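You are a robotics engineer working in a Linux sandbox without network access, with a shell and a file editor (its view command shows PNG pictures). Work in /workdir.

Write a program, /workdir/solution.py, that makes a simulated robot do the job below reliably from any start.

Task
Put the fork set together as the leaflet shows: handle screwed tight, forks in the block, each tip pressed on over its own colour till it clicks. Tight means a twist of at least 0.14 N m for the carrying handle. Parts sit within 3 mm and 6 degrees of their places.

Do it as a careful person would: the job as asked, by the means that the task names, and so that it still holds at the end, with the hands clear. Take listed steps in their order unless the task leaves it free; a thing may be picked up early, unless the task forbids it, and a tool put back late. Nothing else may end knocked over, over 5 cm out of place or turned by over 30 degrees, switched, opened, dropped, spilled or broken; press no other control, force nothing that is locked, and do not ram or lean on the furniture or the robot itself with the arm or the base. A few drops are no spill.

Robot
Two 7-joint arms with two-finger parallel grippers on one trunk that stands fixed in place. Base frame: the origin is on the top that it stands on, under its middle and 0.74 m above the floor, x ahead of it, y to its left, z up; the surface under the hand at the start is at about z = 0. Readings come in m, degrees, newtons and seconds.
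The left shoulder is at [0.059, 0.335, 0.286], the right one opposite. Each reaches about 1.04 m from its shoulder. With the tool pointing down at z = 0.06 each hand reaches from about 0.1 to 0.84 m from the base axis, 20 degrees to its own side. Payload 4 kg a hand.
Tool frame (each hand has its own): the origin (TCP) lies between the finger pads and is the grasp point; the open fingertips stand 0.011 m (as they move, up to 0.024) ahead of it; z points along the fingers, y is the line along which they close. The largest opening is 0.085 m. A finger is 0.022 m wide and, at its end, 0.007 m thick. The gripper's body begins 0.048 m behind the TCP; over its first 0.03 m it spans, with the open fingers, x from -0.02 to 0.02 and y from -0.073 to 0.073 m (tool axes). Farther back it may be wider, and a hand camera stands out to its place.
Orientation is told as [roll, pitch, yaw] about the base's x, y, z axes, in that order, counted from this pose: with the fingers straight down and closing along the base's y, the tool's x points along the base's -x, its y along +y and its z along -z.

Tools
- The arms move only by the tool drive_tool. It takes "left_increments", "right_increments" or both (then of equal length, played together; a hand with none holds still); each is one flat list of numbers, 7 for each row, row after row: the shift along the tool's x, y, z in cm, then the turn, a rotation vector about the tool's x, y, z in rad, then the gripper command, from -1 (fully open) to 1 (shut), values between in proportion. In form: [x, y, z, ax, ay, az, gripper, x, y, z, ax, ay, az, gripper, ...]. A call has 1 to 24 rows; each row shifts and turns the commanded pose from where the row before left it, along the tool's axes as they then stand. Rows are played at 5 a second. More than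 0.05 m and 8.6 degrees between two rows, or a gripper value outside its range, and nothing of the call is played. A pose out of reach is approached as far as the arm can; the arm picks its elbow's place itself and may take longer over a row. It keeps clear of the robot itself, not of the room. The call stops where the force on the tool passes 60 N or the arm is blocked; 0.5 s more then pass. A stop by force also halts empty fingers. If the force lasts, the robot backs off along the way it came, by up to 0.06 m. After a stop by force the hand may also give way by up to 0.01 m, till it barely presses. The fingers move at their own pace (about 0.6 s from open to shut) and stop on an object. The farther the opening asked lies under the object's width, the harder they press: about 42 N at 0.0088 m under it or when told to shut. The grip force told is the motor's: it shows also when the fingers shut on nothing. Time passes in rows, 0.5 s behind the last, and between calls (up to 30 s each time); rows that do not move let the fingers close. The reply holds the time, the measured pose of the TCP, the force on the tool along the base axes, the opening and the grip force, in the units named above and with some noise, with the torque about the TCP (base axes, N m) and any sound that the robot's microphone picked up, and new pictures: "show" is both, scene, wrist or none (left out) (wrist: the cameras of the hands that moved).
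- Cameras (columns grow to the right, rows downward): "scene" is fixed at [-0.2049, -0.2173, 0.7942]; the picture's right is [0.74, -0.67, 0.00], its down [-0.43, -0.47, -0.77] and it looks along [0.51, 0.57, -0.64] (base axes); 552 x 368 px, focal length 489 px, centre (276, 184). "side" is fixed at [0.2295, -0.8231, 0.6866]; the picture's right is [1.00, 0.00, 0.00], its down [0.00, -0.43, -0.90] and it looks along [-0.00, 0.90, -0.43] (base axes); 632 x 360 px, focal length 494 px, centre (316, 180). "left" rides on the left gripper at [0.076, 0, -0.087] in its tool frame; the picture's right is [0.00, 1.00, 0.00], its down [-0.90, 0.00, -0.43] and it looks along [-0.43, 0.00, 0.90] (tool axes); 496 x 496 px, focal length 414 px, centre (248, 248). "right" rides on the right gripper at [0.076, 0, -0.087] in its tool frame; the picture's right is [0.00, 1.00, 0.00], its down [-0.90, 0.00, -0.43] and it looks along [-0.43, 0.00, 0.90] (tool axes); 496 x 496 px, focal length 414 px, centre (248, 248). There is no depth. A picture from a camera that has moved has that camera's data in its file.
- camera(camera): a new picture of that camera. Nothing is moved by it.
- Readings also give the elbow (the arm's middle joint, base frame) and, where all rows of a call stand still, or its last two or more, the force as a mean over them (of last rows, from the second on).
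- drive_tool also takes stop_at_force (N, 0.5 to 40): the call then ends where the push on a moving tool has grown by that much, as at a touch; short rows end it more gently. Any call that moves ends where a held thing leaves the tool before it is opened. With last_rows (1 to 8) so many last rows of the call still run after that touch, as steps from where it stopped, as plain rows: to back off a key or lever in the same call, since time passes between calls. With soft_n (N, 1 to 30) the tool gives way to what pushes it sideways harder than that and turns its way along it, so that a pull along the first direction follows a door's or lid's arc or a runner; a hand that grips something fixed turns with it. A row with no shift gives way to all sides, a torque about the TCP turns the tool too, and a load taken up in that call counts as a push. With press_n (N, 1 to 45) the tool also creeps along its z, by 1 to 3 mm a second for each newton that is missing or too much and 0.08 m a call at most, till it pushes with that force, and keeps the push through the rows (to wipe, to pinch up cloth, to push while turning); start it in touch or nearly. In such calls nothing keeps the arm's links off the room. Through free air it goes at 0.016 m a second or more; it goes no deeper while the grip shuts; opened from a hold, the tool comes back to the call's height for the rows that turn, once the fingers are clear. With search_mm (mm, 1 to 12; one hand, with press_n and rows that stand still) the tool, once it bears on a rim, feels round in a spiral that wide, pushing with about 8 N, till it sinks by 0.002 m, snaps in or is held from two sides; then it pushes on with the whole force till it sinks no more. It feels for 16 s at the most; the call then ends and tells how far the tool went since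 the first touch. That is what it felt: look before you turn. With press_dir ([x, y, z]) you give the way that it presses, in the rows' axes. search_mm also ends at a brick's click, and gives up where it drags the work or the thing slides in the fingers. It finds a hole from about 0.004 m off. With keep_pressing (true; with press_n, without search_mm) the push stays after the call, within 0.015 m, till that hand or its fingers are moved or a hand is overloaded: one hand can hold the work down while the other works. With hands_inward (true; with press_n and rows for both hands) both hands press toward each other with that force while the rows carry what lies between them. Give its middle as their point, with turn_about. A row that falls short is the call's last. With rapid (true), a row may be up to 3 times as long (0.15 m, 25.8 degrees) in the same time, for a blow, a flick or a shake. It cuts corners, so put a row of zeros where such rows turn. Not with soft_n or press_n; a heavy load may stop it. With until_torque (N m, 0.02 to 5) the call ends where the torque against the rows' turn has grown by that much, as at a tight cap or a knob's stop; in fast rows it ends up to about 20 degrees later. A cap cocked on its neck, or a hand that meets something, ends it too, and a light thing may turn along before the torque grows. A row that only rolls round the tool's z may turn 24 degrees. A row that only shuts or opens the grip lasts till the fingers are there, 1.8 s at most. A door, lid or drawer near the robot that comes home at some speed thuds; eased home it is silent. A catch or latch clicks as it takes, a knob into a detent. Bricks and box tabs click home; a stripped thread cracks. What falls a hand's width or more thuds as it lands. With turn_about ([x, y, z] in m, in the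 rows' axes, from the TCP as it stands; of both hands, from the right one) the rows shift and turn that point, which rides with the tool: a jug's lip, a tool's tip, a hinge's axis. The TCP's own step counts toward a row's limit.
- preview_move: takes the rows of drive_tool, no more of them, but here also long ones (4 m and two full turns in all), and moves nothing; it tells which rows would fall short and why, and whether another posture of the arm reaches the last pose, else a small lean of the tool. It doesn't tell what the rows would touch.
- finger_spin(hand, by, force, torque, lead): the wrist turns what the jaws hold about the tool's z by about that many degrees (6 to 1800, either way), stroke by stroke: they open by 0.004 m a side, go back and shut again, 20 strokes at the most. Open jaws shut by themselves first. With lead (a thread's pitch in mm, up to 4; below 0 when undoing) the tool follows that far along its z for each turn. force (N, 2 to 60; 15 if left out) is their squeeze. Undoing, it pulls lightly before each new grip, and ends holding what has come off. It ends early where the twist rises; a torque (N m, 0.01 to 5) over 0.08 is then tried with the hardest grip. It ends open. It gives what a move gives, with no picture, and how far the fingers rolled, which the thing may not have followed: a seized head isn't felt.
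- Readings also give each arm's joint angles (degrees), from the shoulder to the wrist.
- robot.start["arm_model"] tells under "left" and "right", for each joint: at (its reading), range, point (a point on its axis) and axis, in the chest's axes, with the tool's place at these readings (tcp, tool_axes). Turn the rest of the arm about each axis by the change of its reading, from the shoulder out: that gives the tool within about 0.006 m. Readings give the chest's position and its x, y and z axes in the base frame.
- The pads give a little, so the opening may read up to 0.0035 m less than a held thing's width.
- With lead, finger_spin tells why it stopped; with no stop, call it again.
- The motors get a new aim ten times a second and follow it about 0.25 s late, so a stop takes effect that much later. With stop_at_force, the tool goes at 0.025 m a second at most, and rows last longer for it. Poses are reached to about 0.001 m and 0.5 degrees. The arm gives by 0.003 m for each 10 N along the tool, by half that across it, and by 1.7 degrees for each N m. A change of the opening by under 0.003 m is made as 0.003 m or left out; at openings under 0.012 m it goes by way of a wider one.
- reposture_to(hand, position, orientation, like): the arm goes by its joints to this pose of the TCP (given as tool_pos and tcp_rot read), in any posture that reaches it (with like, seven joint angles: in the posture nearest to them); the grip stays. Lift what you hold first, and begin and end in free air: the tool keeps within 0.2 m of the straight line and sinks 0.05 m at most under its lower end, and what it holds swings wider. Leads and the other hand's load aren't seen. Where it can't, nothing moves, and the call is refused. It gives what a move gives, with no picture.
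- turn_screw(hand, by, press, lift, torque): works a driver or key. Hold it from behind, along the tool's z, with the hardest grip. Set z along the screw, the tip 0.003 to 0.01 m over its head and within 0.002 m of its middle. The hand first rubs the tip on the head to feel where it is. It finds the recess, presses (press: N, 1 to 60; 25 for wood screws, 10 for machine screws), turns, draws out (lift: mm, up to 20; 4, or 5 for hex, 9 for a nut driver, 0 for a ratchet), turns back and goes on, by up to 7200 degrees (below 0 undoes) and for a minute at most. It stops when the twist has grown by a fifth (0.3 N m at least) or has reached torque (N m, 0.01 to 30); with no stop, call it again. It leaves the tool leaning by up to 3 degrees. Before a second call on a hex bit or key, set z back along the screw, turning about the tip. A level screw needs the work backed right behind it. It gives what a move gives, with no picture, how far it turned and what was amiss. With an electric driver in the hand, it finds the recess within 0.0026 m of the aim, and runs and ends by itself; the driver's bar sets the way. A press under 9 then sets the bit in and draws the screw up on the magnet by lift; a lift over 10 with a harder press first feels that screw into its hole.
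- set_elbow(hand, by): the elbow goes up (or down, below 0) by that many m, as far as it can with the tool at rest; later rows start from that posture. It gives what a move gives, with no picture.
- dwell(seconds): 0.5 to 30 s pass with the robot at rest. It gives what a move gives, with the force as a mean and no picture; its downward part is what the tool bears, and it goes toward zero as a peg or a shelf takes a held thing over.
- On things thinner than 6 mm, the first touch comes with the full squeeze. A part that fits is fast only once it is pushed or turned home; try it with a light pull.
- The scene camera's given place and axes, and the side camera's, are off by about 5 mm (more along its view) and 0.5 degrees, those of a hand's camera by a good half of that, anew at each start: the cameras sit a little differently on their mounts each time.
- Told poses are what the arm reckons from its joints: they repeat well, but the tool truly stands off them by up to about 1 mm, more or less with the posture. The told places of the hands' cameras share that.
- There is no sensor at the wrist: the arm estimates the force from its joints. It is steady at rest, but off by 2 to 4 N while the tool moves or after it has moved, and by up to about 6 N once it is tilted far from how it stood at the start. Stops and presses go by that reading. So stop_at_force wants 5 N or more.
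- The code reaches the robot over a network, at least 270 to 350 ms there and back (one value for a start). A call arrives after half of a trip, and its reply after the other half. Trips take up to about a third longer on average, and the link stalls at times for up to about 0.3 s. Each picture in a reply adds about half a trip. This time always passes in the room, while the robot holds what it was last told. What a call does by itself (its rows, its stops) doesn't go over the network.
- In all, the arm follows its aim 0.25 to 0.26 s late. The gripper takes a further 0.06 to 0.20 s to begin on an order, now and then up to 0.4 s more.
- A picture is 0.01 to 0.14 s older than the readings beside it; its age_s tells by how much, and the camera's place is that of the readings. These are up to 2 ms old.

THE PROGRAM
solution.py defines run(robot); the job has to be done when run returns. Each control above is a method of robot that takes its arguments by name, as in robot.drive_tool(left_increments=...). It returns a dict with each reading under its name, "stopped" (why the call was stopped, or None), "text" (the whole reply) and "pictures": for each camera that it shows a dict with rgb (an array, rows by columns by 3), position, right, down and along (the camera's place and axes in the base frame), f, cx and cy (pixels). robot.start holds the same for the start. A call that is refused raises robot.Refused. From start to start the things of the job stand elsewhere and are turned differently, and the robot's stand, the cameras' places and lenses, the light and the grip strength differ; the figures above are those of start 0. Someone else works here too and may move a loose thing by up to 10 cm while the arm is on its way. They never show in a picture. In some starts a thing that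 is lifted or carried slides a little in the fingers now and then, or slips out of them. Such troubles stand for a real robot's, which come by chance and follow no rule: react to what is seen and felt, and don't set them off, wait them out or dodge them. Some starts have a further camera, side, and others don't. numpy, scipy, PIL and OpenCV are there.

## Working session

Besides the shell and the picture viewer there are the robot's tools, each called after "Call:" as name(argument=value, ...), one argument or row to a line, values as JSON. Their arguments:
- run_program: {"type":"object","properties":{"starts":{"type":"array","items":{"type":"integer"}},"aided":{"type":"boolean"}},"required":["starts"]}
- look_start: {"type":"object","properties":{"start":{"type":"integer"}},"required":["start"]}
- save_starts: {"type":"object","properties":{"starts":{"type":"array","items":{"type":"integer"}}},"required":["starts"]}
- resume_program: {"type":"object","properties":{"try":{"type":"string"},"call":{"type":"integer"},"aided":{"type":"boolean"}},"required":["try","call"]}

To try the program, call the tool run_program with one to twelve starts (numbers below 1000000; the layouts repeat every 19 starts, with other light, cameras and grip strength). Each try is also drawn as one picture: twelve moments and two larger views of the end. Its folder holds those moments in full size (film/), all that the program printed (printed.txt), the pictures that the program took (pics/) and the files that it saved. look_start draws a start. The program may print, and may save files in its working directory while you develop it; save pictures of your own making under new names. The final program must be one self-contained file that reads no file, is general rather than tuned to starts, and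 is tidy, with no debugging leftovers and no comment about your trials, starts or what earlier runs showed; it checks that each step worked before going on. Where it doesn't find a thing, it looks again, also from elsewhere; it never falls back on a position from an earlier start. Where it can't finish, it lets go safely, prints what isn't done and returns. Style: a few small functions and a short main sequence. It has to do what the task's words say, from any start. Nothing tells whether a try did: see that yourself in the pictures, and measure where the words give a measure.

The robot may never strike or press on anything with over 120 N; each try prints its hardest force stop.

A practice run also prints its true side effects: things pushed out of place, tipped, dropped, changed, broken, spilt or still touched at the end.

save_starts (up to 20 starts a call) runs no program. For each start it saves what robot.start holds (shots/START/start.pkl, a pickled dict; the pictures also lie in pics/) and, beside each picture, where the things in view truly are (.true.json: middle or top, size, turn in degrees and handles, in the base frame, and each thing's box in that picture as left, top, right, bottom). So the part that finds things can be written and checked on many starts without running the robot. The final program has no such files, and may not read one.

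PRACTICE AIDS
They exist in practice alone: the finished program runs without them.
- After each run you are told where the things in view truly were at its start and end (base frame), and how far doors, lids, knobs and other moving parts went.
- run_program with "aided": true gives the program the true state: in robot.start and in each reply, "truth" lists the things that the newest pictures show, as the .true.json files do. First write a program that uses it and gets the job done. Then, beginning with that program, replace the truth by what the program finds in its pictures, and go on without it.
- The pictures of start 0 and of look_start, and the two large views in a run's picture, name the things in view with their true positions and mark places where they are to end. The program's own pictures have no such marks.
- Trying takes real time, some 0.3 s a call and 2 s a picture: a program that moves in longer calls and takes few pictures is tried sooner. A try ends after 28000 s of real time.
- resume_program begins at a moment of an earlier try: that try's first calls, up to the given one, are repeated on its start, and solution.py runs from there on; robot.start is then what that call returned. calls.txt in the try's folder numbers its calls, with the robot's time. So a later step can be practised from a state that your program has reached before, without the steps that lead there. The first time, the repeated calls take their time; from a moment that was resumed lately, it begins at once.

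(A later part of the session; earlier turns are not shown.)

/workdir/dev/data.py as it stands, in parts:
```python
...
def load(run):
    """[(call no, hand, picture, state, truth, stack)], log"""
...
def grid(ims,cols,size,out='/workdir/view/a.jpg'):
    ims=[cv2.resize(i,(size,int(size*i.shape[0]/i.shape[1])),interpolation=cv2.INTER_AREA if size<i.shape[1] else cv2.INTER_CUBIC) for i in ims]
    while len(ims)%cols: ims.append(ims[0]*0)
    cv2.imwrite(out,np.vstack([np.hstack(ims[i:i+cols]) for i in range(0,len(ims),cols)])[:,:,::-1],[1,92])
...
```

Call:
run_program(
  starts=[38,40,42,45,47,49,54,56],
  aided=true,
)

```text
start 38: the program ran to its end; ended at 2892 s after 1330 calls; force stops 0; side effects: none; picture: runs/020_start38/film.png
truly, at the start (base frame, m): dipping fork middle [0.343, 0.723, 0.03], turned -90.0 degrees; dipping fork middle [0.343, 0.682, 0.03], turned -90.0 degrees; dipping fork middle [0.343, 0.641, 0.03], turned -90.0 degrees; dipping fork middle [0.343, 0.6, 0.03], turned -90.0 degrees; dipping fork middle [0.343, 0.559, 0.03], turned -90.0 degrees; dipping fork middle [0.343, 0.518, 0.03], turned -90.0 degrees; carrying handle middle [0.35, 0.051, 0.016], turned 113.0 degrees; red fork tip middle [0.454, 0.293, 0.009], turned 132.0 degrees; yellow fork tip middle [0.137, 0.236, 0.009], turned 27.0 degrees; green fork tip middle [0.233, 0.328, 0.009], turned 78.0 degrees; blue fork tip middle [0.268, 0.453, 0.009], turned -146.0 degrees; white fork tip middle [0.245, 0.371, 0.009], turned -101.0 degrees; purple fork tip middle [0.269, 0.072, 0.009], turned -126.0 degrees; small shallot middle [0.371, -0.058, 0.02], turned -115.0 degrees; bouillon cube middle [0.431, -0.058, 0.02], turned -108.0 degrees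; small peeled clove middle [0.311, -0.058, 0.02], turned -93.0 degrees
truly, at the end (base frame, m): dipping fork middle [0.356, 0.23, 0.133], turned -139.0 degrees; dipping fork middle [0.343, 0.682, 0.03], turned -90.0 degrees; dipping fork middle [0.343, 0.641, 0.03], turned -90.0 degrees; dipping fork middle [0.343, 0.601, 0.03], turned -90.0 degrees; dipping fork middle [0.165, 0.66, 0.007], turned 7.0 degrees; dipping fork middle [0.616, 0.297, 0.007], turned 47.0 degrees; carrying handle middle [0.356, 0.285, 0.205], turned -44.0 degrees; red fork tip middle [0.454, 0.293, 0.009], turned 132.0 degrees; yellow fork tip middle [0.137, 0.236, 0.009], turned 27.0 degrees; green fork tip middle [0.357, 0.34, 0.159], turned 138.0 degrees; blue fork tip middle [0.356, 0.23, 0.244], turned 137.0 degrees; white fork tip middle [0.245, 0.371, 0.009], turned -101.0 degrees; purple fork tip middle [0.269, 0.072, 0.009], turned -126.0 degrees; yellow infuser basket middle [0.328, -0.595, 0.028], turned -90.0 degrees; green infuser basket middle [0.236, -0.595, 0.028], turned -90.0 degrees; red infuser basket middle [0.42, -0.595, 0.028], turned -90.0 degrees

start 40: the program ran to its end; ended at 3286 s after 1570 calls; force stops 0; side effects: none; picture: runs/020_start40/film.png
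truly, at the start (base frame, m): dipping fork middle [0.269, 0.721, 0.03], turned -85.0 degrees; dipping fork middle [0.273, 0.68, 0.03], turned -85.0 degrees; dipping fork middle [0.277, 0.64, 0.03], turned -85.0 degrees; dipping fork middle [0.281, 0.599, 0.03], turned -85.0 degrees; dipping fork middle [0.284, 0.558, 0.03], turned -85.0 degrees; dipping fork middle [0.288, 0.517, 0.03], turned -85.0 degrees; carrying handle middle [0.476, 0.169, 0.016], turned 12.0 degrees; red fork tip middle [0.311, 0.054, 0.009], turned -1.0 degrees; yellow fork tip middle [0.433, 0.448, 0.009], turned 109.0 degrees; green fork tip middle [0.482, 0.294, 0.009], turned 82.0 degrees; blue fork tip middle [0.141, 0.415, 0.009], turned 4.0 degrees; white fork tip middle [0.431, 0.388, 0.009], turned -158.0 degrees; purple fork tip middle [0.223, 0.102, 0.009], turned 79.0 degrees; small shallot middle [0.371, -0.058, 0.02], turned -115.0 degrees; bouillon cube middle [0.431, -0.058, 0.02], turned -108.0 degrees; small peeled clove middle [0.311, -0.058, 0.02], turned -93.0 degrees
truly, at the end (base frame, m): dipping fork middle [0.26, 0.72, 0.03], turned -84.0 degrees; dipping fork middle [0.264, 0.679, 0.03], turned -84.0 degrees; dipping fork middle [0.268, 0.638, 0.03], turned -84.0 degrees; dipping fork middle [0.273, 0.597, 0.03], turned -84.0 degrees; dipping fork middle [0.356, 0.231, 0.133], turned 26.0 degrees; dipping fork middle [0.357, 0.34, 0.133], turned -147.0 degrees; carrying handle middle [0.518, -0.166, 0.018], turned 59.0 degrees; red fork tip middle [0.311, 0.054, 0.009], turned -1.0 degrees; yellow fork tip middle [0.433, 0.448, 0.009], turned 109.0 degrees; green fork tip middle [0.357, 0.34, 0.244], turned 59.0 degrees; blue fork tip middle [0.356, 0.231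, 0.244], turned 138.0 degrees; white fork tip middle [0.431, 0.388, 0.009], turned -158.0 degrees; purple fork tip middle [0.223, 0.102, 0.009], turned 79.0 degrees; yellow infuser basket middle [0.328, -0.595, 0.028], turned -90.0 degrees; green infuser basket middle [0.236, -0.595, 0.028], turned -90.0 degrees; notched rest middle [0.29, 0.619, 0.016], turned -84.0 degrees

start 42: the program ran to its end; ended at 2658 s after 1320 calls; force stops 0; side effects: fk handle on the floor; picture: runs/020_start42/film.png
truly, at the start (base frame, m): dipping fork middle [0.34, 0.463, 0.03], turned -83.0 degrees; dipping fork middle [0.344, 0.422, 0.03], turned -83.0 degrees; dipping fork middle [0.349, 0.381, 0.03], turned -83.0 degrees; dipping fork middle [0.354, 0.34, 0.03], turned -83.0 degrees; dipping fork middle [0.358, 0.3, 0.03], turned -83.0 degrees; dipping fork middle [0.363, 0.259, 0.03], turned -83.0 degrees; carrying handle middle [0.218, -0.001, 0.016], turned 162.0 degrees; red fork tip middle [0.251, -0.189, 0.009], turned -161.0 degrees; yellow fork tip middle [0.222, -0.132, 0.009], turned 2.0 degrees; green fork tip middle [0.449, -0.166, 0.009], turned -165.0 degrees; blue fork tip middle [0.317, 0.075, 0.009], turned 160.0 degrees; white fork tip middle [0.289, 0.195, 0.009], turned -31.0 degrees; purple fork tip middle [0.303, 0.016, 0.009], turned 99.0 degrees; fork block middle [0.4, 0.035, 0.081], turned -90.0 degrees; spring onion chunk middle [0.301, -0.308, 0.02], turned -69.0 degrees; carrot chunk middle [0.361, -0.368, 0.02], turned -91.0 degrees
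truly, at the end (base frame, m): dipping fork middle [0.34, 0.462, 0.03], turned -83.0 degrees; dipping fork middle [0.344, 0.421, 0.03], turned -83.0 degrees; dipping fork middle [0.349, 0.38, 0.03], turned -83.0 degrees; dipping fork middle [0.406, -0.02, 0.133], turned -64.0 degrees; dipping fork middle [0.365, 0.3, 0.03], turned 97.0 degrees; dipping fork middle [0.406, 0.09, 0.133], turned 75.0 degrees; carrying handle middle [-0.409, 0.43, -0.724], turned -153.0 degrees; red fork tip middle [0.251, -0.189, 0.009], turned -161.0 degrees; yellow fork tip middle [0.222, -0.132, 0.009], turned 2.0 degrees; green fork tip middle [0.406, 0.09, 0.244], turned -129.0 degrees; blue fork tip middle [0.406, -0.02, 0.244], turned -136.0 degrees; white fork tip middle [0.289, 0.195, 0.009], turned -31.0 degrees; purple fork tip middle [0.286, -0.115, 0.009], turned 92.0 degrees; notched rest middle [0.371, 0.362, 0.016], turned -83.0 degrees; lemongrass chunk middle [0.301, -0.428, 0.019], turned -80.0 degrees; marble holder middle [0.361, -0.64, 0.015], turned -90.0 degrees

start 45: the program ran to its end; ended at 3071 s after 1326 calls; force stops 0; side effects: none; picture: runs/020_start45/film.png
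truly, at the start (base frame, m): dipping fork middle [0.297, 0.782, 0.03], turned -104.0 degrees; dipping fork middle [0.287, 0.742, 0.03], turned -104.0 degrees; dipping fork middle [0.278, 0.702, 0.03], turned -104.0 degrees; dipping fork middle [0.268, 0.663, 0.03], turned -104.0 degrees; dipping fork middle [0.258, 0.623, 0.03], turned -104.0 degrees; dipping fork middle [0.248, 0.583, 0.03], turned -104.0 degrees; carrying handle middle [0.286, 0.312, 0.016], turned 66.0 degrees; red fork tip middle [0.47, 0.1, 0.009], turned 155.0 degrees; yellow fork tip middle [0.259, 0.49, 0.009], turned -74.0 degrees; green fork tip middle [0.395, 0.081, 0.009], turned 14.0 degrees; blue fork tip middle [0.201, 0.206, 0.009], turned -63.0 degrees; white fork tip middle [0.143, 0.349, 0.009], turned 143.0 degrees; purple fork tip middle [0.211, 0.418, 0.009], turned -84.0 degrees; small peeled clove middle [0.361, -0.008, 0.02], turned -93.0 degrees; small shallot middle [0.421, -0.008, 0.02], turned -115.0 degrees; spring onion chunk middle [0.301, -0.008, 0.02], turned -69.0 degrees
truly, at the end (base frame, m): dipping fork middle [0.297, 0.783, 0.03], turned -104.0 degrees; dipping fork middle [0.287, 0.743, 0.03], turned -104.0 degrees; dipping fork middle [0.278, 0.703, 0.03], turned -103.0 degrees; dipping fork middle [0.268, 0.664, 0.03], turned -104.0 degrees; dipping fork middle [0.393, 0.609, 0.007], turned 3.0 degrees; dipping fork middle [0.406, 0.39, 0.133], turned 104.0 degrees; carrying handle middle [0.406, 0.335, 0.205], turned -34.0 degrees; red fork tip middle [0.47, 0.1, 0.009], turned 155.0 degrees; yellow fork tip middle [0.259, 0.49, 0.009], turned -74.0 degrees; green fork tip middle [0.559, -0.1, 0.008], turned 125.0 degrees; blue fork tip middle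 [0.406, 0.279, 0.159], turned -132.0 degrees; white fork tip middle [0.143, 0.349, 0.009], turned 143.0 degrees; purple fork tip middle [0.211, 0.418, 0.009], turned -84.0 degrees; green infuser basket middle [0.286, -0.545, 0.028], turned -90.0 degrees; yellow infuser basket middle [0.378, -0.545, 0.028], turned -90.0 degrees; notched rest middle [0.292, 0.679, 0.016], turned -104.0 degrees

start 47: the program ran to its end; ended at 2410 s after 1091 calls; force stops 0; side effects: none; picture: runs/020_start47/film.png
truly, at the start (base frame, m): dipping fork middle [0.394, 0.392, 0.03], turned -94.0 degrees; dipping fork middle [0.391, 0.351, 0.03], turned -94.0 degrees; dipping fork middle [0.388, 0.31, 0.03], turned -94.0 degrees; dipping fork middle [0.385, 0.269, 0.03], turned -94.0 degrees; dipping fork middle [0.383, 0.228, 0.03], turned -94.0 degrees; dipping fork middle [0.38, 0.187, 0.03], turned -94.0 degrees; carrying handle middle [0.269, 0.084, 0.016], turned -125.0 degrees; red fork tip middle [0.51, -0.265, 0.009], turned 61.0 degrees; yellow fork tip middle [0.193, -0.202, 0.009], turned -55.0 degrees; green fork tip middle [0.235, -0.24, 0.009], turned -83.0 degrees; blue fork tip middle [0.425, -0.322, 0.009], turned 55.0 degrees; white fork tip middle [0.388, -0.26, 0.009], turned -96.0 degrees; purple fork tip middle [0.184, 0.2, 0.009], turned 173.0 degrees; fork block middle [0.4, -0.065, 0.081], turned -90.0 degrees; leaflet middle [0.63, 0.214, 0.133], turned -89.0 degrees; notched rest middle [0.406, 0.288, 0.016], turned -94.0 degrees
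truly, at the end (base frame, m): dipping fork middle [0.394, 0.392, 0.03], turned -94.0 degrees; dipping fork middle [0.391, 0.351, 0.03], turned -94.0 degrees; dipping fork middle [0.388, 0.31, 0.03], turned -94.0 degrees; dipping fork middle [0.406, -0.009, 0.133], turned 142.0 degrees; dipping fork middle [0.463, -0.031, 0.007], turned -3.0 degrees; dipping fork middle [0.387, 0.187, 0.03], turned -94.0 degrees; carrying handle middle [0.406, -0.065, 0.205], turned 73.0 degrees; red fork tip middle [0.51, -0.265, 0.009], turned 61.0 degrees; yellow fork tip middle [0.193, -0.202, 0.009], turned -55.0 degrees; green fork tip middle [0.406, -0.009, 0.244], turned 175.0 degrees; blue fork tip middle [0.407, -0.12, 0.159], turned 98.0 degrees; white fork tip middle [0.388, -0.26, 0.009], turned -96.0 degrees; purple fork tip middle [0.184, 0.2, 0.009], turned 173.0 degrees; lemongrass chunk middle [0.301, -0.528, 0.019], turned -80.0 degrees; lime chunk middle [0.361, -0.528, 0.021], turned -82.0 degrees; mushroom cap middle [0.301, -0.468, 0.02], turned -78.0 degrees

start 49: the program ran to its end; ended at 3254 s after 1560 calls; force stops 0; side effects: fk handle on the floor; picture: runs/020_start49/film.png
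truly, at the start (base frame, m): dipping fork middle [0.32, 0.648, 0.03], turned -83.0 degrees; dipping fork middle [0.325, 0.608, 0.03], turned -83.0 degrees; dipping fork middle [0.33, 0.567, 0.03], turned -83.0 degrees; dipping fork middle [0.334, 0.526, 0.03], turned -83.0 degrees; dipping fork middle [0.339, 0.486, 0.03], turned -83.0 degrees; dipping fork middle [0.344, 0.445, 0.03], turned -83.0 degrees; carrying handle middle [0.317, -0.009, 0.016], turned 67.0 degrees; red fork tip middle [0.143, 0.238, 0.009], turned 107.0 degrees; yellow fork tip middle [0.15, 0.585, 0.009], turned 102.0 degrees; green fork tip middle [0.129, -0.005, 0.009], turned 142.0 degrees; blue fork tip middle [0.256, 0.314, 0.009], turned -94.0 degrees; white fork tip middle [0.196, 0.206, 0.009], turned -124.0 degrees; purple fork tip middle [0.254, 0.132, 0.009], turned 126.0 degrees; fork block middle [0.35, 0.235, 0.081], turned -90.0 degrees; small shallot middle [0.371, -0.108, 0.02], turned -115.0 degrees; bouillon cube middle [0.431, -0.108, 0.02], turned -108.0 degrees
truly, at the end (base frame, m): dipping fork middle [0.32, 0.649, 0.03], turned -83.0 degrees; dipping fork middle [0.357, 0.29, 0.133], turned 167.0 degrees; dipping fork middle [0.329, 0.568, 0.03], turned -83.0 degrees; dipping fork middle [0.334, 0.527, 0.03], turned -83.0 degrees; dipping fork middle [0.356, 0.18, 0.133], turned 125.0 degrees; dipping fork middle [0.362, 0.454, 0.03], turned -89.0 degrees; carrying handle middle [-0.253, 0.657, -0.724], turned 123.0 degrees; red fork tip middle [0.143, 0.238, 0.009], turned 107.0 degrees; yellow fork tip middle [0.15, 0.585, 0.009], turned 102.0 degrees; green fork tip middle [0.357, 0.29, 0.244], turned 158.0 degrees; blue fork tip middle [0.356, 0.18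, 0.244], turned -64.0 degrees; white fork tip middle [0.196, 0.206, 0.009], turned -124.0 degrees; purple fork tip middle [0.254, 0.132, 0.009], turned 126.0 degrees; yellow infuser basket middle [0.328, -0.645, 0.028], turned -90.0 degrees; green infuser basket middle [0.236, -0.645, 0.028], turned -90.0 degrees; notched rest middle [0.351, 0.549, 0.016], turned -84.0 degrees

start 54: the program ran to its end; ended at 2829 s after 1284 calls; force stops 0; side effects: none; picture: runs/020_start54/film.png
truly, at the start (base frame, m): dipping fork middle [0.279, 0.391, 0.03], turned -84.0 degrees; dipping fork middle [0.283, 0.35, 0.03], turned -84.0 degrees; dipping fork middle [0.288, 0.31, 0.03], turned -84.0 degrees; dipping fork middle [0.292, 0.269, 0.03], turned -84.0 degrees; dipping fork middle [0.297, 0.228, 0.03], turned -84.0 degrees; dipping fork middle [0.302, 0.187, 0.03], turned -84.0 degrees; carrying handle middle [0.197, -0.245, 0.016], turned 86.0 degrees; red fork tip middle [0.425, -0.043, 0.009], turned -121.0 degrees; yellow fork tip middle [0.088, 0.064, 0.009], turned 160.0 degrees; green fork tip middle [0.221, -0.118, 0.009], turned -16.0 degrees; blue fork tip middle [0.188, 0.089, 0.009], turned -136.0 degrees; white fork tip middle [0.381, -0.347, 0.009], turned -81.0 degrees; purple fork tip middle [0.083, -0.063, 0.009], turned 42.0 degrees; leaflet middle [0.535, 0.22, 0.133], turned -90.0 degrees; fork block middle [0.3, -0.065, 0.081], turned -90.0 degrees; notched rest middle [0.31, 0.292, 0.016], turned -84.0 degrees
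truly, at the end (base frame, m): dipping fork middle [0.279, 0.388, 0.03], turned -84.0 degrees; dipping fork middle [0.284, 0.347, 0.03], turned -84.0 degrees; dipping fork middle [0.288, 0.307, 0.03], turned -84.0 degrees; dipping fork middle [0.293, 0.266, 0.03], turned -84.0 degrees; dipping fork middle [0.412, 0.076, 0.007], turned -165.0 degrees; dipping fork middle [0.307, -0.01, 0.133], turned 15.0 degrees; carrying handle middle [0.306, -0.065, 0.205], turned 66.0 degrees; red fork tip middle [0.44, -0.05, 0.009], turned -171.0 degrees; yellow fork tip middle [0.088, 0.064, 0.009], turned 160.0 degrees; green fork tip middle [0.307, -0.01, 0.244], turned -24.0 degrees; blue fork tip middle [0.314, -0.127, 0.159], turned -143.0 degrees; white fork tip middle [0.381, -0.347, 0.009], turned -81.0 degrees; purple fork tip middle [0.078, -0.06, 0.009], turned 43.0 degrees; leaflet middle [0.535, 0.22, 0.133], turned -90.0 degrees; lime chunk middle [0.261, -0.528, 0.021], turned -82.0 degrees; red cherry pepper middle [0.321, -0.528, 0.021], turned -67.0 degrees

start 56: the program ran to its end; ended at 3132 s after 1496 calls; force stops 0; side effects: fk handle on the floor; picture: runs/020_start56/film.png
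truly, at the start (base frame, m): dipping fork middle [0.278, 0.665, 0.03], turned -82.0 degrees; dipping fork middle [0.284, 0.625, 0.03], turned -82.0 degrees; dipping fork middle [0.29, 0.584, 0.03], turned -82.0 degrees; dipping fork middle [0.296, 0.544, 0.03], turned -82.0 degrees; dipping fork middle [0.302, 0.503, 0.03], turned -82.0 degrees; dipping fork middle [0.307, 0.463, 0.03], turned -82.0 degrees; carrying handle middle [0.158, 0.188, 0.016], turned -71.0 degrees; red fork tip middle [0.188, 0.011, 0.009], turned 92.0 degrees; yellow fork tip middle [0.035, 0.228, 0.009], turned 66.0 degrees; green fork tip middle [0.177, 0.346, 0.009], turned 144.0 degrees; blue fork tip middle [0.08, 0.157, 0.009], turned 12.0 degrees; white fork tip middle [0.126, 0.082, 0.009], turned -7.0 degrees; purple fork tip middle [0.168, 0.52, 0.009], turned -72.0 degrees; leaflet middle [0.534, 0.469, 0.133], turned -90.0 degrees; fork block middle [0.3, 0.235, 0.081], turned -90.0 degrees; bouillon cube middle [0.381, -0.108, 0.02], turned -108.0 degrees
truly, at the end (base frame, m): dipping fork middle [0.278, 0.667, 0.03], turned -82.0 degrees; dipping fork middle [0.284, 0.626, 0.03], turned -82.0 degrees; dipping fork middle [0.289, 0.585, 0.03], turned -82.0 degrees; dipping fork middle [0.295, 0.545, 0.03], turned -82.0 degrees; dipping fork middle [0.306, 0.18, 0.133], turned 130.0 degrees; dipping fork middle [0.306, 0.29, 0.133], turned -64.0 degrees; carrying handle middle [0.527, 0.259, -0.724], turned -72.0 degrees; red fork tip middle [0.188, 0.011, 0.009], turned 92.0 degrees; yellow fork tip middle [0.035, 0.228, 0.009], turned 66.0 degrees; green fork tip middle [0.306, 0.29, 0.244], turned -15.0 degrees; blue fork tip middle [0.4, 0.256, 0.008], turned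 27.0 degrees; white fork tip middle [0.126, 0.082, 0.009], turned -7.0 degrees; purple fork tip middle [0.168, 0.52, 0.009], turned -72.0 degrees; yellow infuser basket middle [0.278, -0.645, 0.028], turned -90.0 degrees; notched rest middle [0.311, 0.567, 0.016], turned -82.0 degrees; red infuser basket middle [0.37, -0.645, 0.028], turned -90.0 degrees
```

```bash
cd /workdir; cat > dev/story.py <<'E'
# one compact line per step of a drop scenario
import sys,glob,re
for d in sorted(glob.glob(f'/workdir/runs/{sys.argv[1]}*/dbg.txt')):
    out=[]; print('==',d.split('/')[-2])
    for l in open(d):
        n=re.match(r'\s*\[(\d+)',l); n=n and n[1]; sq=lambda s:re.sub(r'\[ ','[',re.sub(r'\s+',' ',s)).strip().replace('0.','.')
        if 'DROPPED' in l: out.append('drop'+sq(l[l.rindex('['):]))
        elif 'EXAMINE' in l: out.append('x' if 'None' in l else f'E{n}'+sq(l.split('->')[1].split(' ',2)[2].replace('tip ','').replace('tilt ','t')))
        elif 'Mishap' in l: out.append('M:'+' '.join(l.split()[-3:]))
        elif 'fetched' in l: w=l.split(); out.append(w[-7][0].upper()+w[-5])
        elif 'STOP' in l and 'twist' not in l and 'snap' not in l and 'STOP None' not in l: out.append('STOP'+n+l.split(':')[-1][:22])
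        elif 'Error' in l: print(l)
        elif l.startswith('STEP'):
            w=l.split()
            if 'False' in l or len(sys.argv)>2: print(' ',w[2],w[-1],' '.join(out))
            else: print(' ',w[2],'ok',sum(o[0]=='M' for o in out),' '.join(o for o in out if o[:4]=='STOP' or o[0]=='M' and 'the hand' not in o and 'anew' not in o))
            out=[]
E
python dev/story.py 020
```

```text
== 020_start38
  handle ok 1 STOP193 it sank and bears aga
  fork False L-70 drop[.47 .38 .38] M:left the hand. E311[.615 .296 .007] t91 err [-.6 -1.1 -.4] t90 M:where it lies. E402[.615 .296 .007] t90 err [-.8 -.9 -.2] t90 M:where it lies. E494[.615 .296 .007] t90 err [-.8 -.8 -.2] t90 M:where it lies.
  fork ok 1 
  green False R22 drop[.34 .34 .38] M:left the hand. E744[.194 .543 .009] t90 err [-.6 -1.1 . ] t93 L-120 M:and gripped anew. E849[.511 .092 .009] t90 err [-1.5 -.5 .6] t90 L60 M:not clicked home. E961[.364 .34 .158] t0 err [-1.9 -.5 -1.4] t0 L0 M:not clicked home. E1067[.356 .339 .158] t0 err [-1.2 -.6 -.7] t0 L0 M:not clicked home.
  blue ok 2 
== 020_start40
  handle False R-80 drop[.57 .01 .35] M:left the hand. x x x x x x x x M:is in sight. x x x x x x x x x M:is in sight. x x x x x x x x M:is in sight.
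  fork ok 1 
  fork ok 2 
  green ok 1 
  blue ok 1 
== 020_start42
  handle False R-80 drop[.32 -.03 .22] M:left the hand. x x x x x x M:is in sight. x x x x x x M:is in sight. x x x x x x M:is in sight.
  fork ok 1 
  fork ok 1 
  green ok 1 
  blue ok 1 
== 020_start45
  handle ok 1 M:into its place.
  fork ok 1 
  fork False L60 drop[.47 .58 .42] M:left the hand. E462[.394 .608 .007] t90 err [.9 -.8 -.2] t90 M:where it lies. E555[.394 .608 .007] t90 err [1.1 -.7 -.2] t90 M:where it lies. E648[.394 .608 .007] t90 err [1.1 -.8 -.2] t90 M:where it lies.
  green False L0 drop[.5 .33 .42] M:left the hand. E761[.557 -.102 .008] t90 err [-1.7 -1.6 -.2] t90 M:where it lies. E863[.557 -.102 .008] t90 err [-1.7 -1.7 -.2] t90 M:where it lies. E958[.557 -.102 .008] t90 err [-1.6 -1.6 -.3] t90 M:where it lies.
  blue False R15 drop[.38 .27 .25] M:left the hand. E1076[.378 .278 .158] t0 err [.1 -.3 -1.3] t0 L0 M:not clicked home. E1185[.406 .28 .159] t0 err [.2 .5 -.2] t0 L0 M:not clicked home. E1304[.406 .28 .159] t0 err [.2 .7 -. ] t0 L0 M:not clicked home.
== 020_start47
  handle ok 1 
  fork ok 1 
  fork False L70 drop[.42 -.11 .43] M:left the hand. E436[.462 -.031 .007] t90 err [-.5 -.3 -.2] t90 M:where it lies. E527[.462 -.032 .007] t90 err [-.6 -.6 -.2] t90 M:where it lies. E623[.463 -.031 .007] t90 err [-.5 -.2 -.2] t90 M:where it lies.
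  green ok 1 
  blue False R-15 drop[.42 -.13 .28] M:left the hand. E852[.421 -.134 .159] t0 err [-.5 -.2 -. ] t0 R0 M:not clicked home. E959[.406 -.12 .159] t0 err [-1. -.2 -. ] t0 R0 M:not clicked home. E1068[.405 -.119 .159] t0 err [-.9 -.2 -. ] t0 R-7 M:not clicked home.
== 020_start49
  handle False L-80 drop[.33 .22 .25] M:left the hand. x x x x x x x x M:is in sight. x x x x x M:is in sight. x x x x x x x x M:is in sight.
  fork ok 1 
  fork ok 1 
  green ok 2 M:tip has moved.
  blue ok 1 
== 020_start54
  handle ok 1 
  fork ok 1 
  fork False R-80 drop[.38 -.01 .42] M:left the hand. E463[.412 .076 .007] t90 err [-. .4 -.2] t90 M:where it lies. E557[.413 .077 .007] t90 err [.8 .7 -.2] t90 M:where it lies. E648[.413 .077 .007] t90 err [.8 .7 -.2] t90 M:where it lies.
  green ok 1 
  blue False R0 drop[.24 .16 .16] M:left the hand. STOP812 the arm was blocked ( E907[-.099 .228 .007] t90 err [-.6 . -.6] t90 R-75 M:not clicked home. E1024[.31 -.09 .159] t180 err [-.1 .2 .2] t180 R120 M:and gripped anew. E1139[.556 -.323 .008] t90 err [-.9 -.3 -.2] t90 R-75 M:not clicked home. E1259[.307 -.109 .158] t0 err [-.6 .2 -.8] t0 L-15 M:not clicked home.
== 020_start56
  handle False R-80 drop[.06 .13 .2 ] M:left the hand. x x x x x x M:is in sight. x x x x x x M:is in sight. x x x x x M:is in sight.
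  fork ok 2 
  fork ok 1 
  green ok 1 
  blue False R0 drop[.14 .18 .11] M:left the hand. E1471[.23 .149 .01 ] t180 err [.5 .8 1.4] t180 R150 M:and gripped anew.
```

```bash
cd /workdir; grep -n "STOP stopped.*blocked\|NOWAY\|DEVIATES\|REFUSED" runs/020*/dbg.txt | sed 's/runs.020_start//; s/.dbg.txt:[0-9]*://; s/  */ /g' | awk '{k=$1 $4 $5 $6; if(!(k in s)){s[k]=1; print}}' | cut -c1-210 | head -14; cat > /tmp/m.py <<'E'
import sys; sys.path[:0]=['/workdir/dev']
import data,numpy as np
ims=[]
for run,n in (('38',311),('45',462),('45',761),('47',436),('54',463)):
    D,L=data.load('020_start'+run); ims.append([d for d in D if d[0]<=n][-4][2]['rgb'])
D,L=data.load('020_start40'); P=np.array([.518,-.166,.018])
d=max((d for d in D[18:38]),key=lambda d:(P-d[2]['position'])@d[2]['along']/np.linalg.norm(P-d[2]['position'])); ims.append(d[2]['rgb'])
data.grid([np.clip((i/255.)**.7*290,0,255).astype(np.uint8) for i in ims],3,400)
E
python /tmp/m.py
```

```text
38[1089 t=2366] NOWAY right pick_up/reach_for/travel
40[167 t=345] NOWAY left examine/close_ups/look/shoot/travel
40[473 t=953] NOWAY right examine/close_ups/look/shoot/travel
42 [81] DEVIATES install/bring/pick_up/reach_for/travel/follow elbow 81 tcp 1.6 [ 55. 28. 23. 113. -34. 62. 114.] [ 79. 27. -10. 113. -21. 55. 99.]
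42[173 t=350] NOWAY left examine/close_ups/look/shoot/travel
42[398 t=780] NOWAY left examine/close_ups/look/shoot/travel
42[637 t=1249] NOWAY left examine/close_ups/look/shoot/travel
45 [93] DEVIATES install/clear_hands/lay_down/travel/follow elbow 4 tcp 7.3 [ 49. 56. -11. 51. 76. 71. -107.] [ 49. 56. -10. 50. 74. 71. -106.]
45[462 t=1172] NOWAY left pick_up/reach_for/travel
45[555 t=1377] NOWAY left pick_up/reach_for/travel
45[648 t=1584] NOWAY left pick_up/reach_for/travel
49[1289 t=2671] NOWAY left pick_up/reach_for/park/travel
54[88 t=186] NOWAY left install/review/shoot/travel
54[564 t=1310] NOWAY left install/review/shoot/travel
```

View /workdir/view/a.jpg

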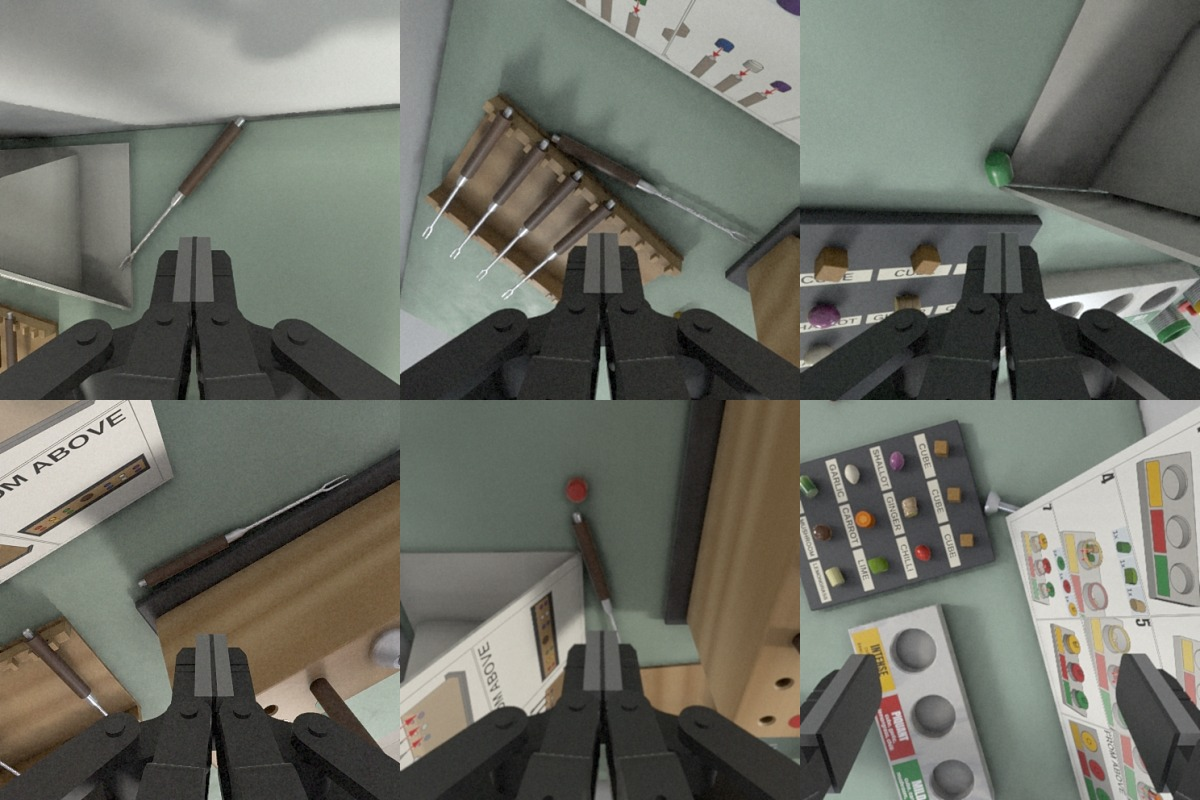

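```bash
cd /workdir; grep -h "STOP.*blocked" runs/020*/dbg.txt | cut -c1-260; tail -8 runs/020_start56/dbg.txt | cut -c1-150; python - <<'E'
import pickle,numpy as np
L=pickle.load(open('/workdir/runs/020_start54/log.pkl','rb'))
for l in L[811:814]: r=l[3]; print(l[0],l[1],r['left_tool_pos'],r['left_joint angles'],r['left_wrist_force'],r['right_tool_pos'],r['right_joint angles'],r['right_wrist_force'])
E
```

```text
  [812 t=1837.8] install/review/shoot/travel/reposture STOP stopped (left hand): the arm was blocked (upper arm on something outside); the commanded pose is now the measured one HEARD None
[1480 t=3062] hover blue tip [0.23  0.148 0.01 ] tilt 180 err [-0.3  0.1  1.4] tilt 180 like 1.00 ag 0.73 moved 1.1
[1484 t=3069] fetched blue tip right lean 150 roll 0 gap 0.0164
Mishap: the blue tip has to be laid down and gripped anew.
  [1486] REFUSED reposture_to it found no way there; nothing moved
[1485 t=3079] NOWAY right clear_hands/lay_down/travel
STEP the blue tip False
    lay_down 2.4
cpu 164 MB 510 calls 1496 pics 324
811 drive_tool [0.3683, 0.3357, 0.3955] [12.7, -1.3, 13.6, 91.5, 0.3, 89.6, 45.9] [-0.5, 0.7, -0.8] [0.281, -0.5531, 0.3955] [-37.2, 0.0, 8.4, 90.3, -0.1, 90.0, -44.6] [-0.9, 0.0, 0.8]
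812 reposture_to [0.3387, 0.2515, 0.4471] [32.0, -12.1, 5.0, 93.1, 10.4, 87.6, 21.5] [0.9, 0.7, -0.9] [0.281, -0.5532, 0.3953] [-37.2, 0.0, 8.4, 90.3, -0.1, 90.0, -44.6] [-0.2, 0.4, 1.0]
813 drive_tool [0.4248, 0.3009, 0.352] [20.5, -6.1, 23.3, 107.2, -10.0, 61.4, 36.1] [0.1, 0.2, -0.4] [0.281, -0.5531, 0.3955] [-37.2, 0.0, 8.4, 90.3, -0.1, 90.0, -44.6] [-0.1, 0.5, 0.9]
```

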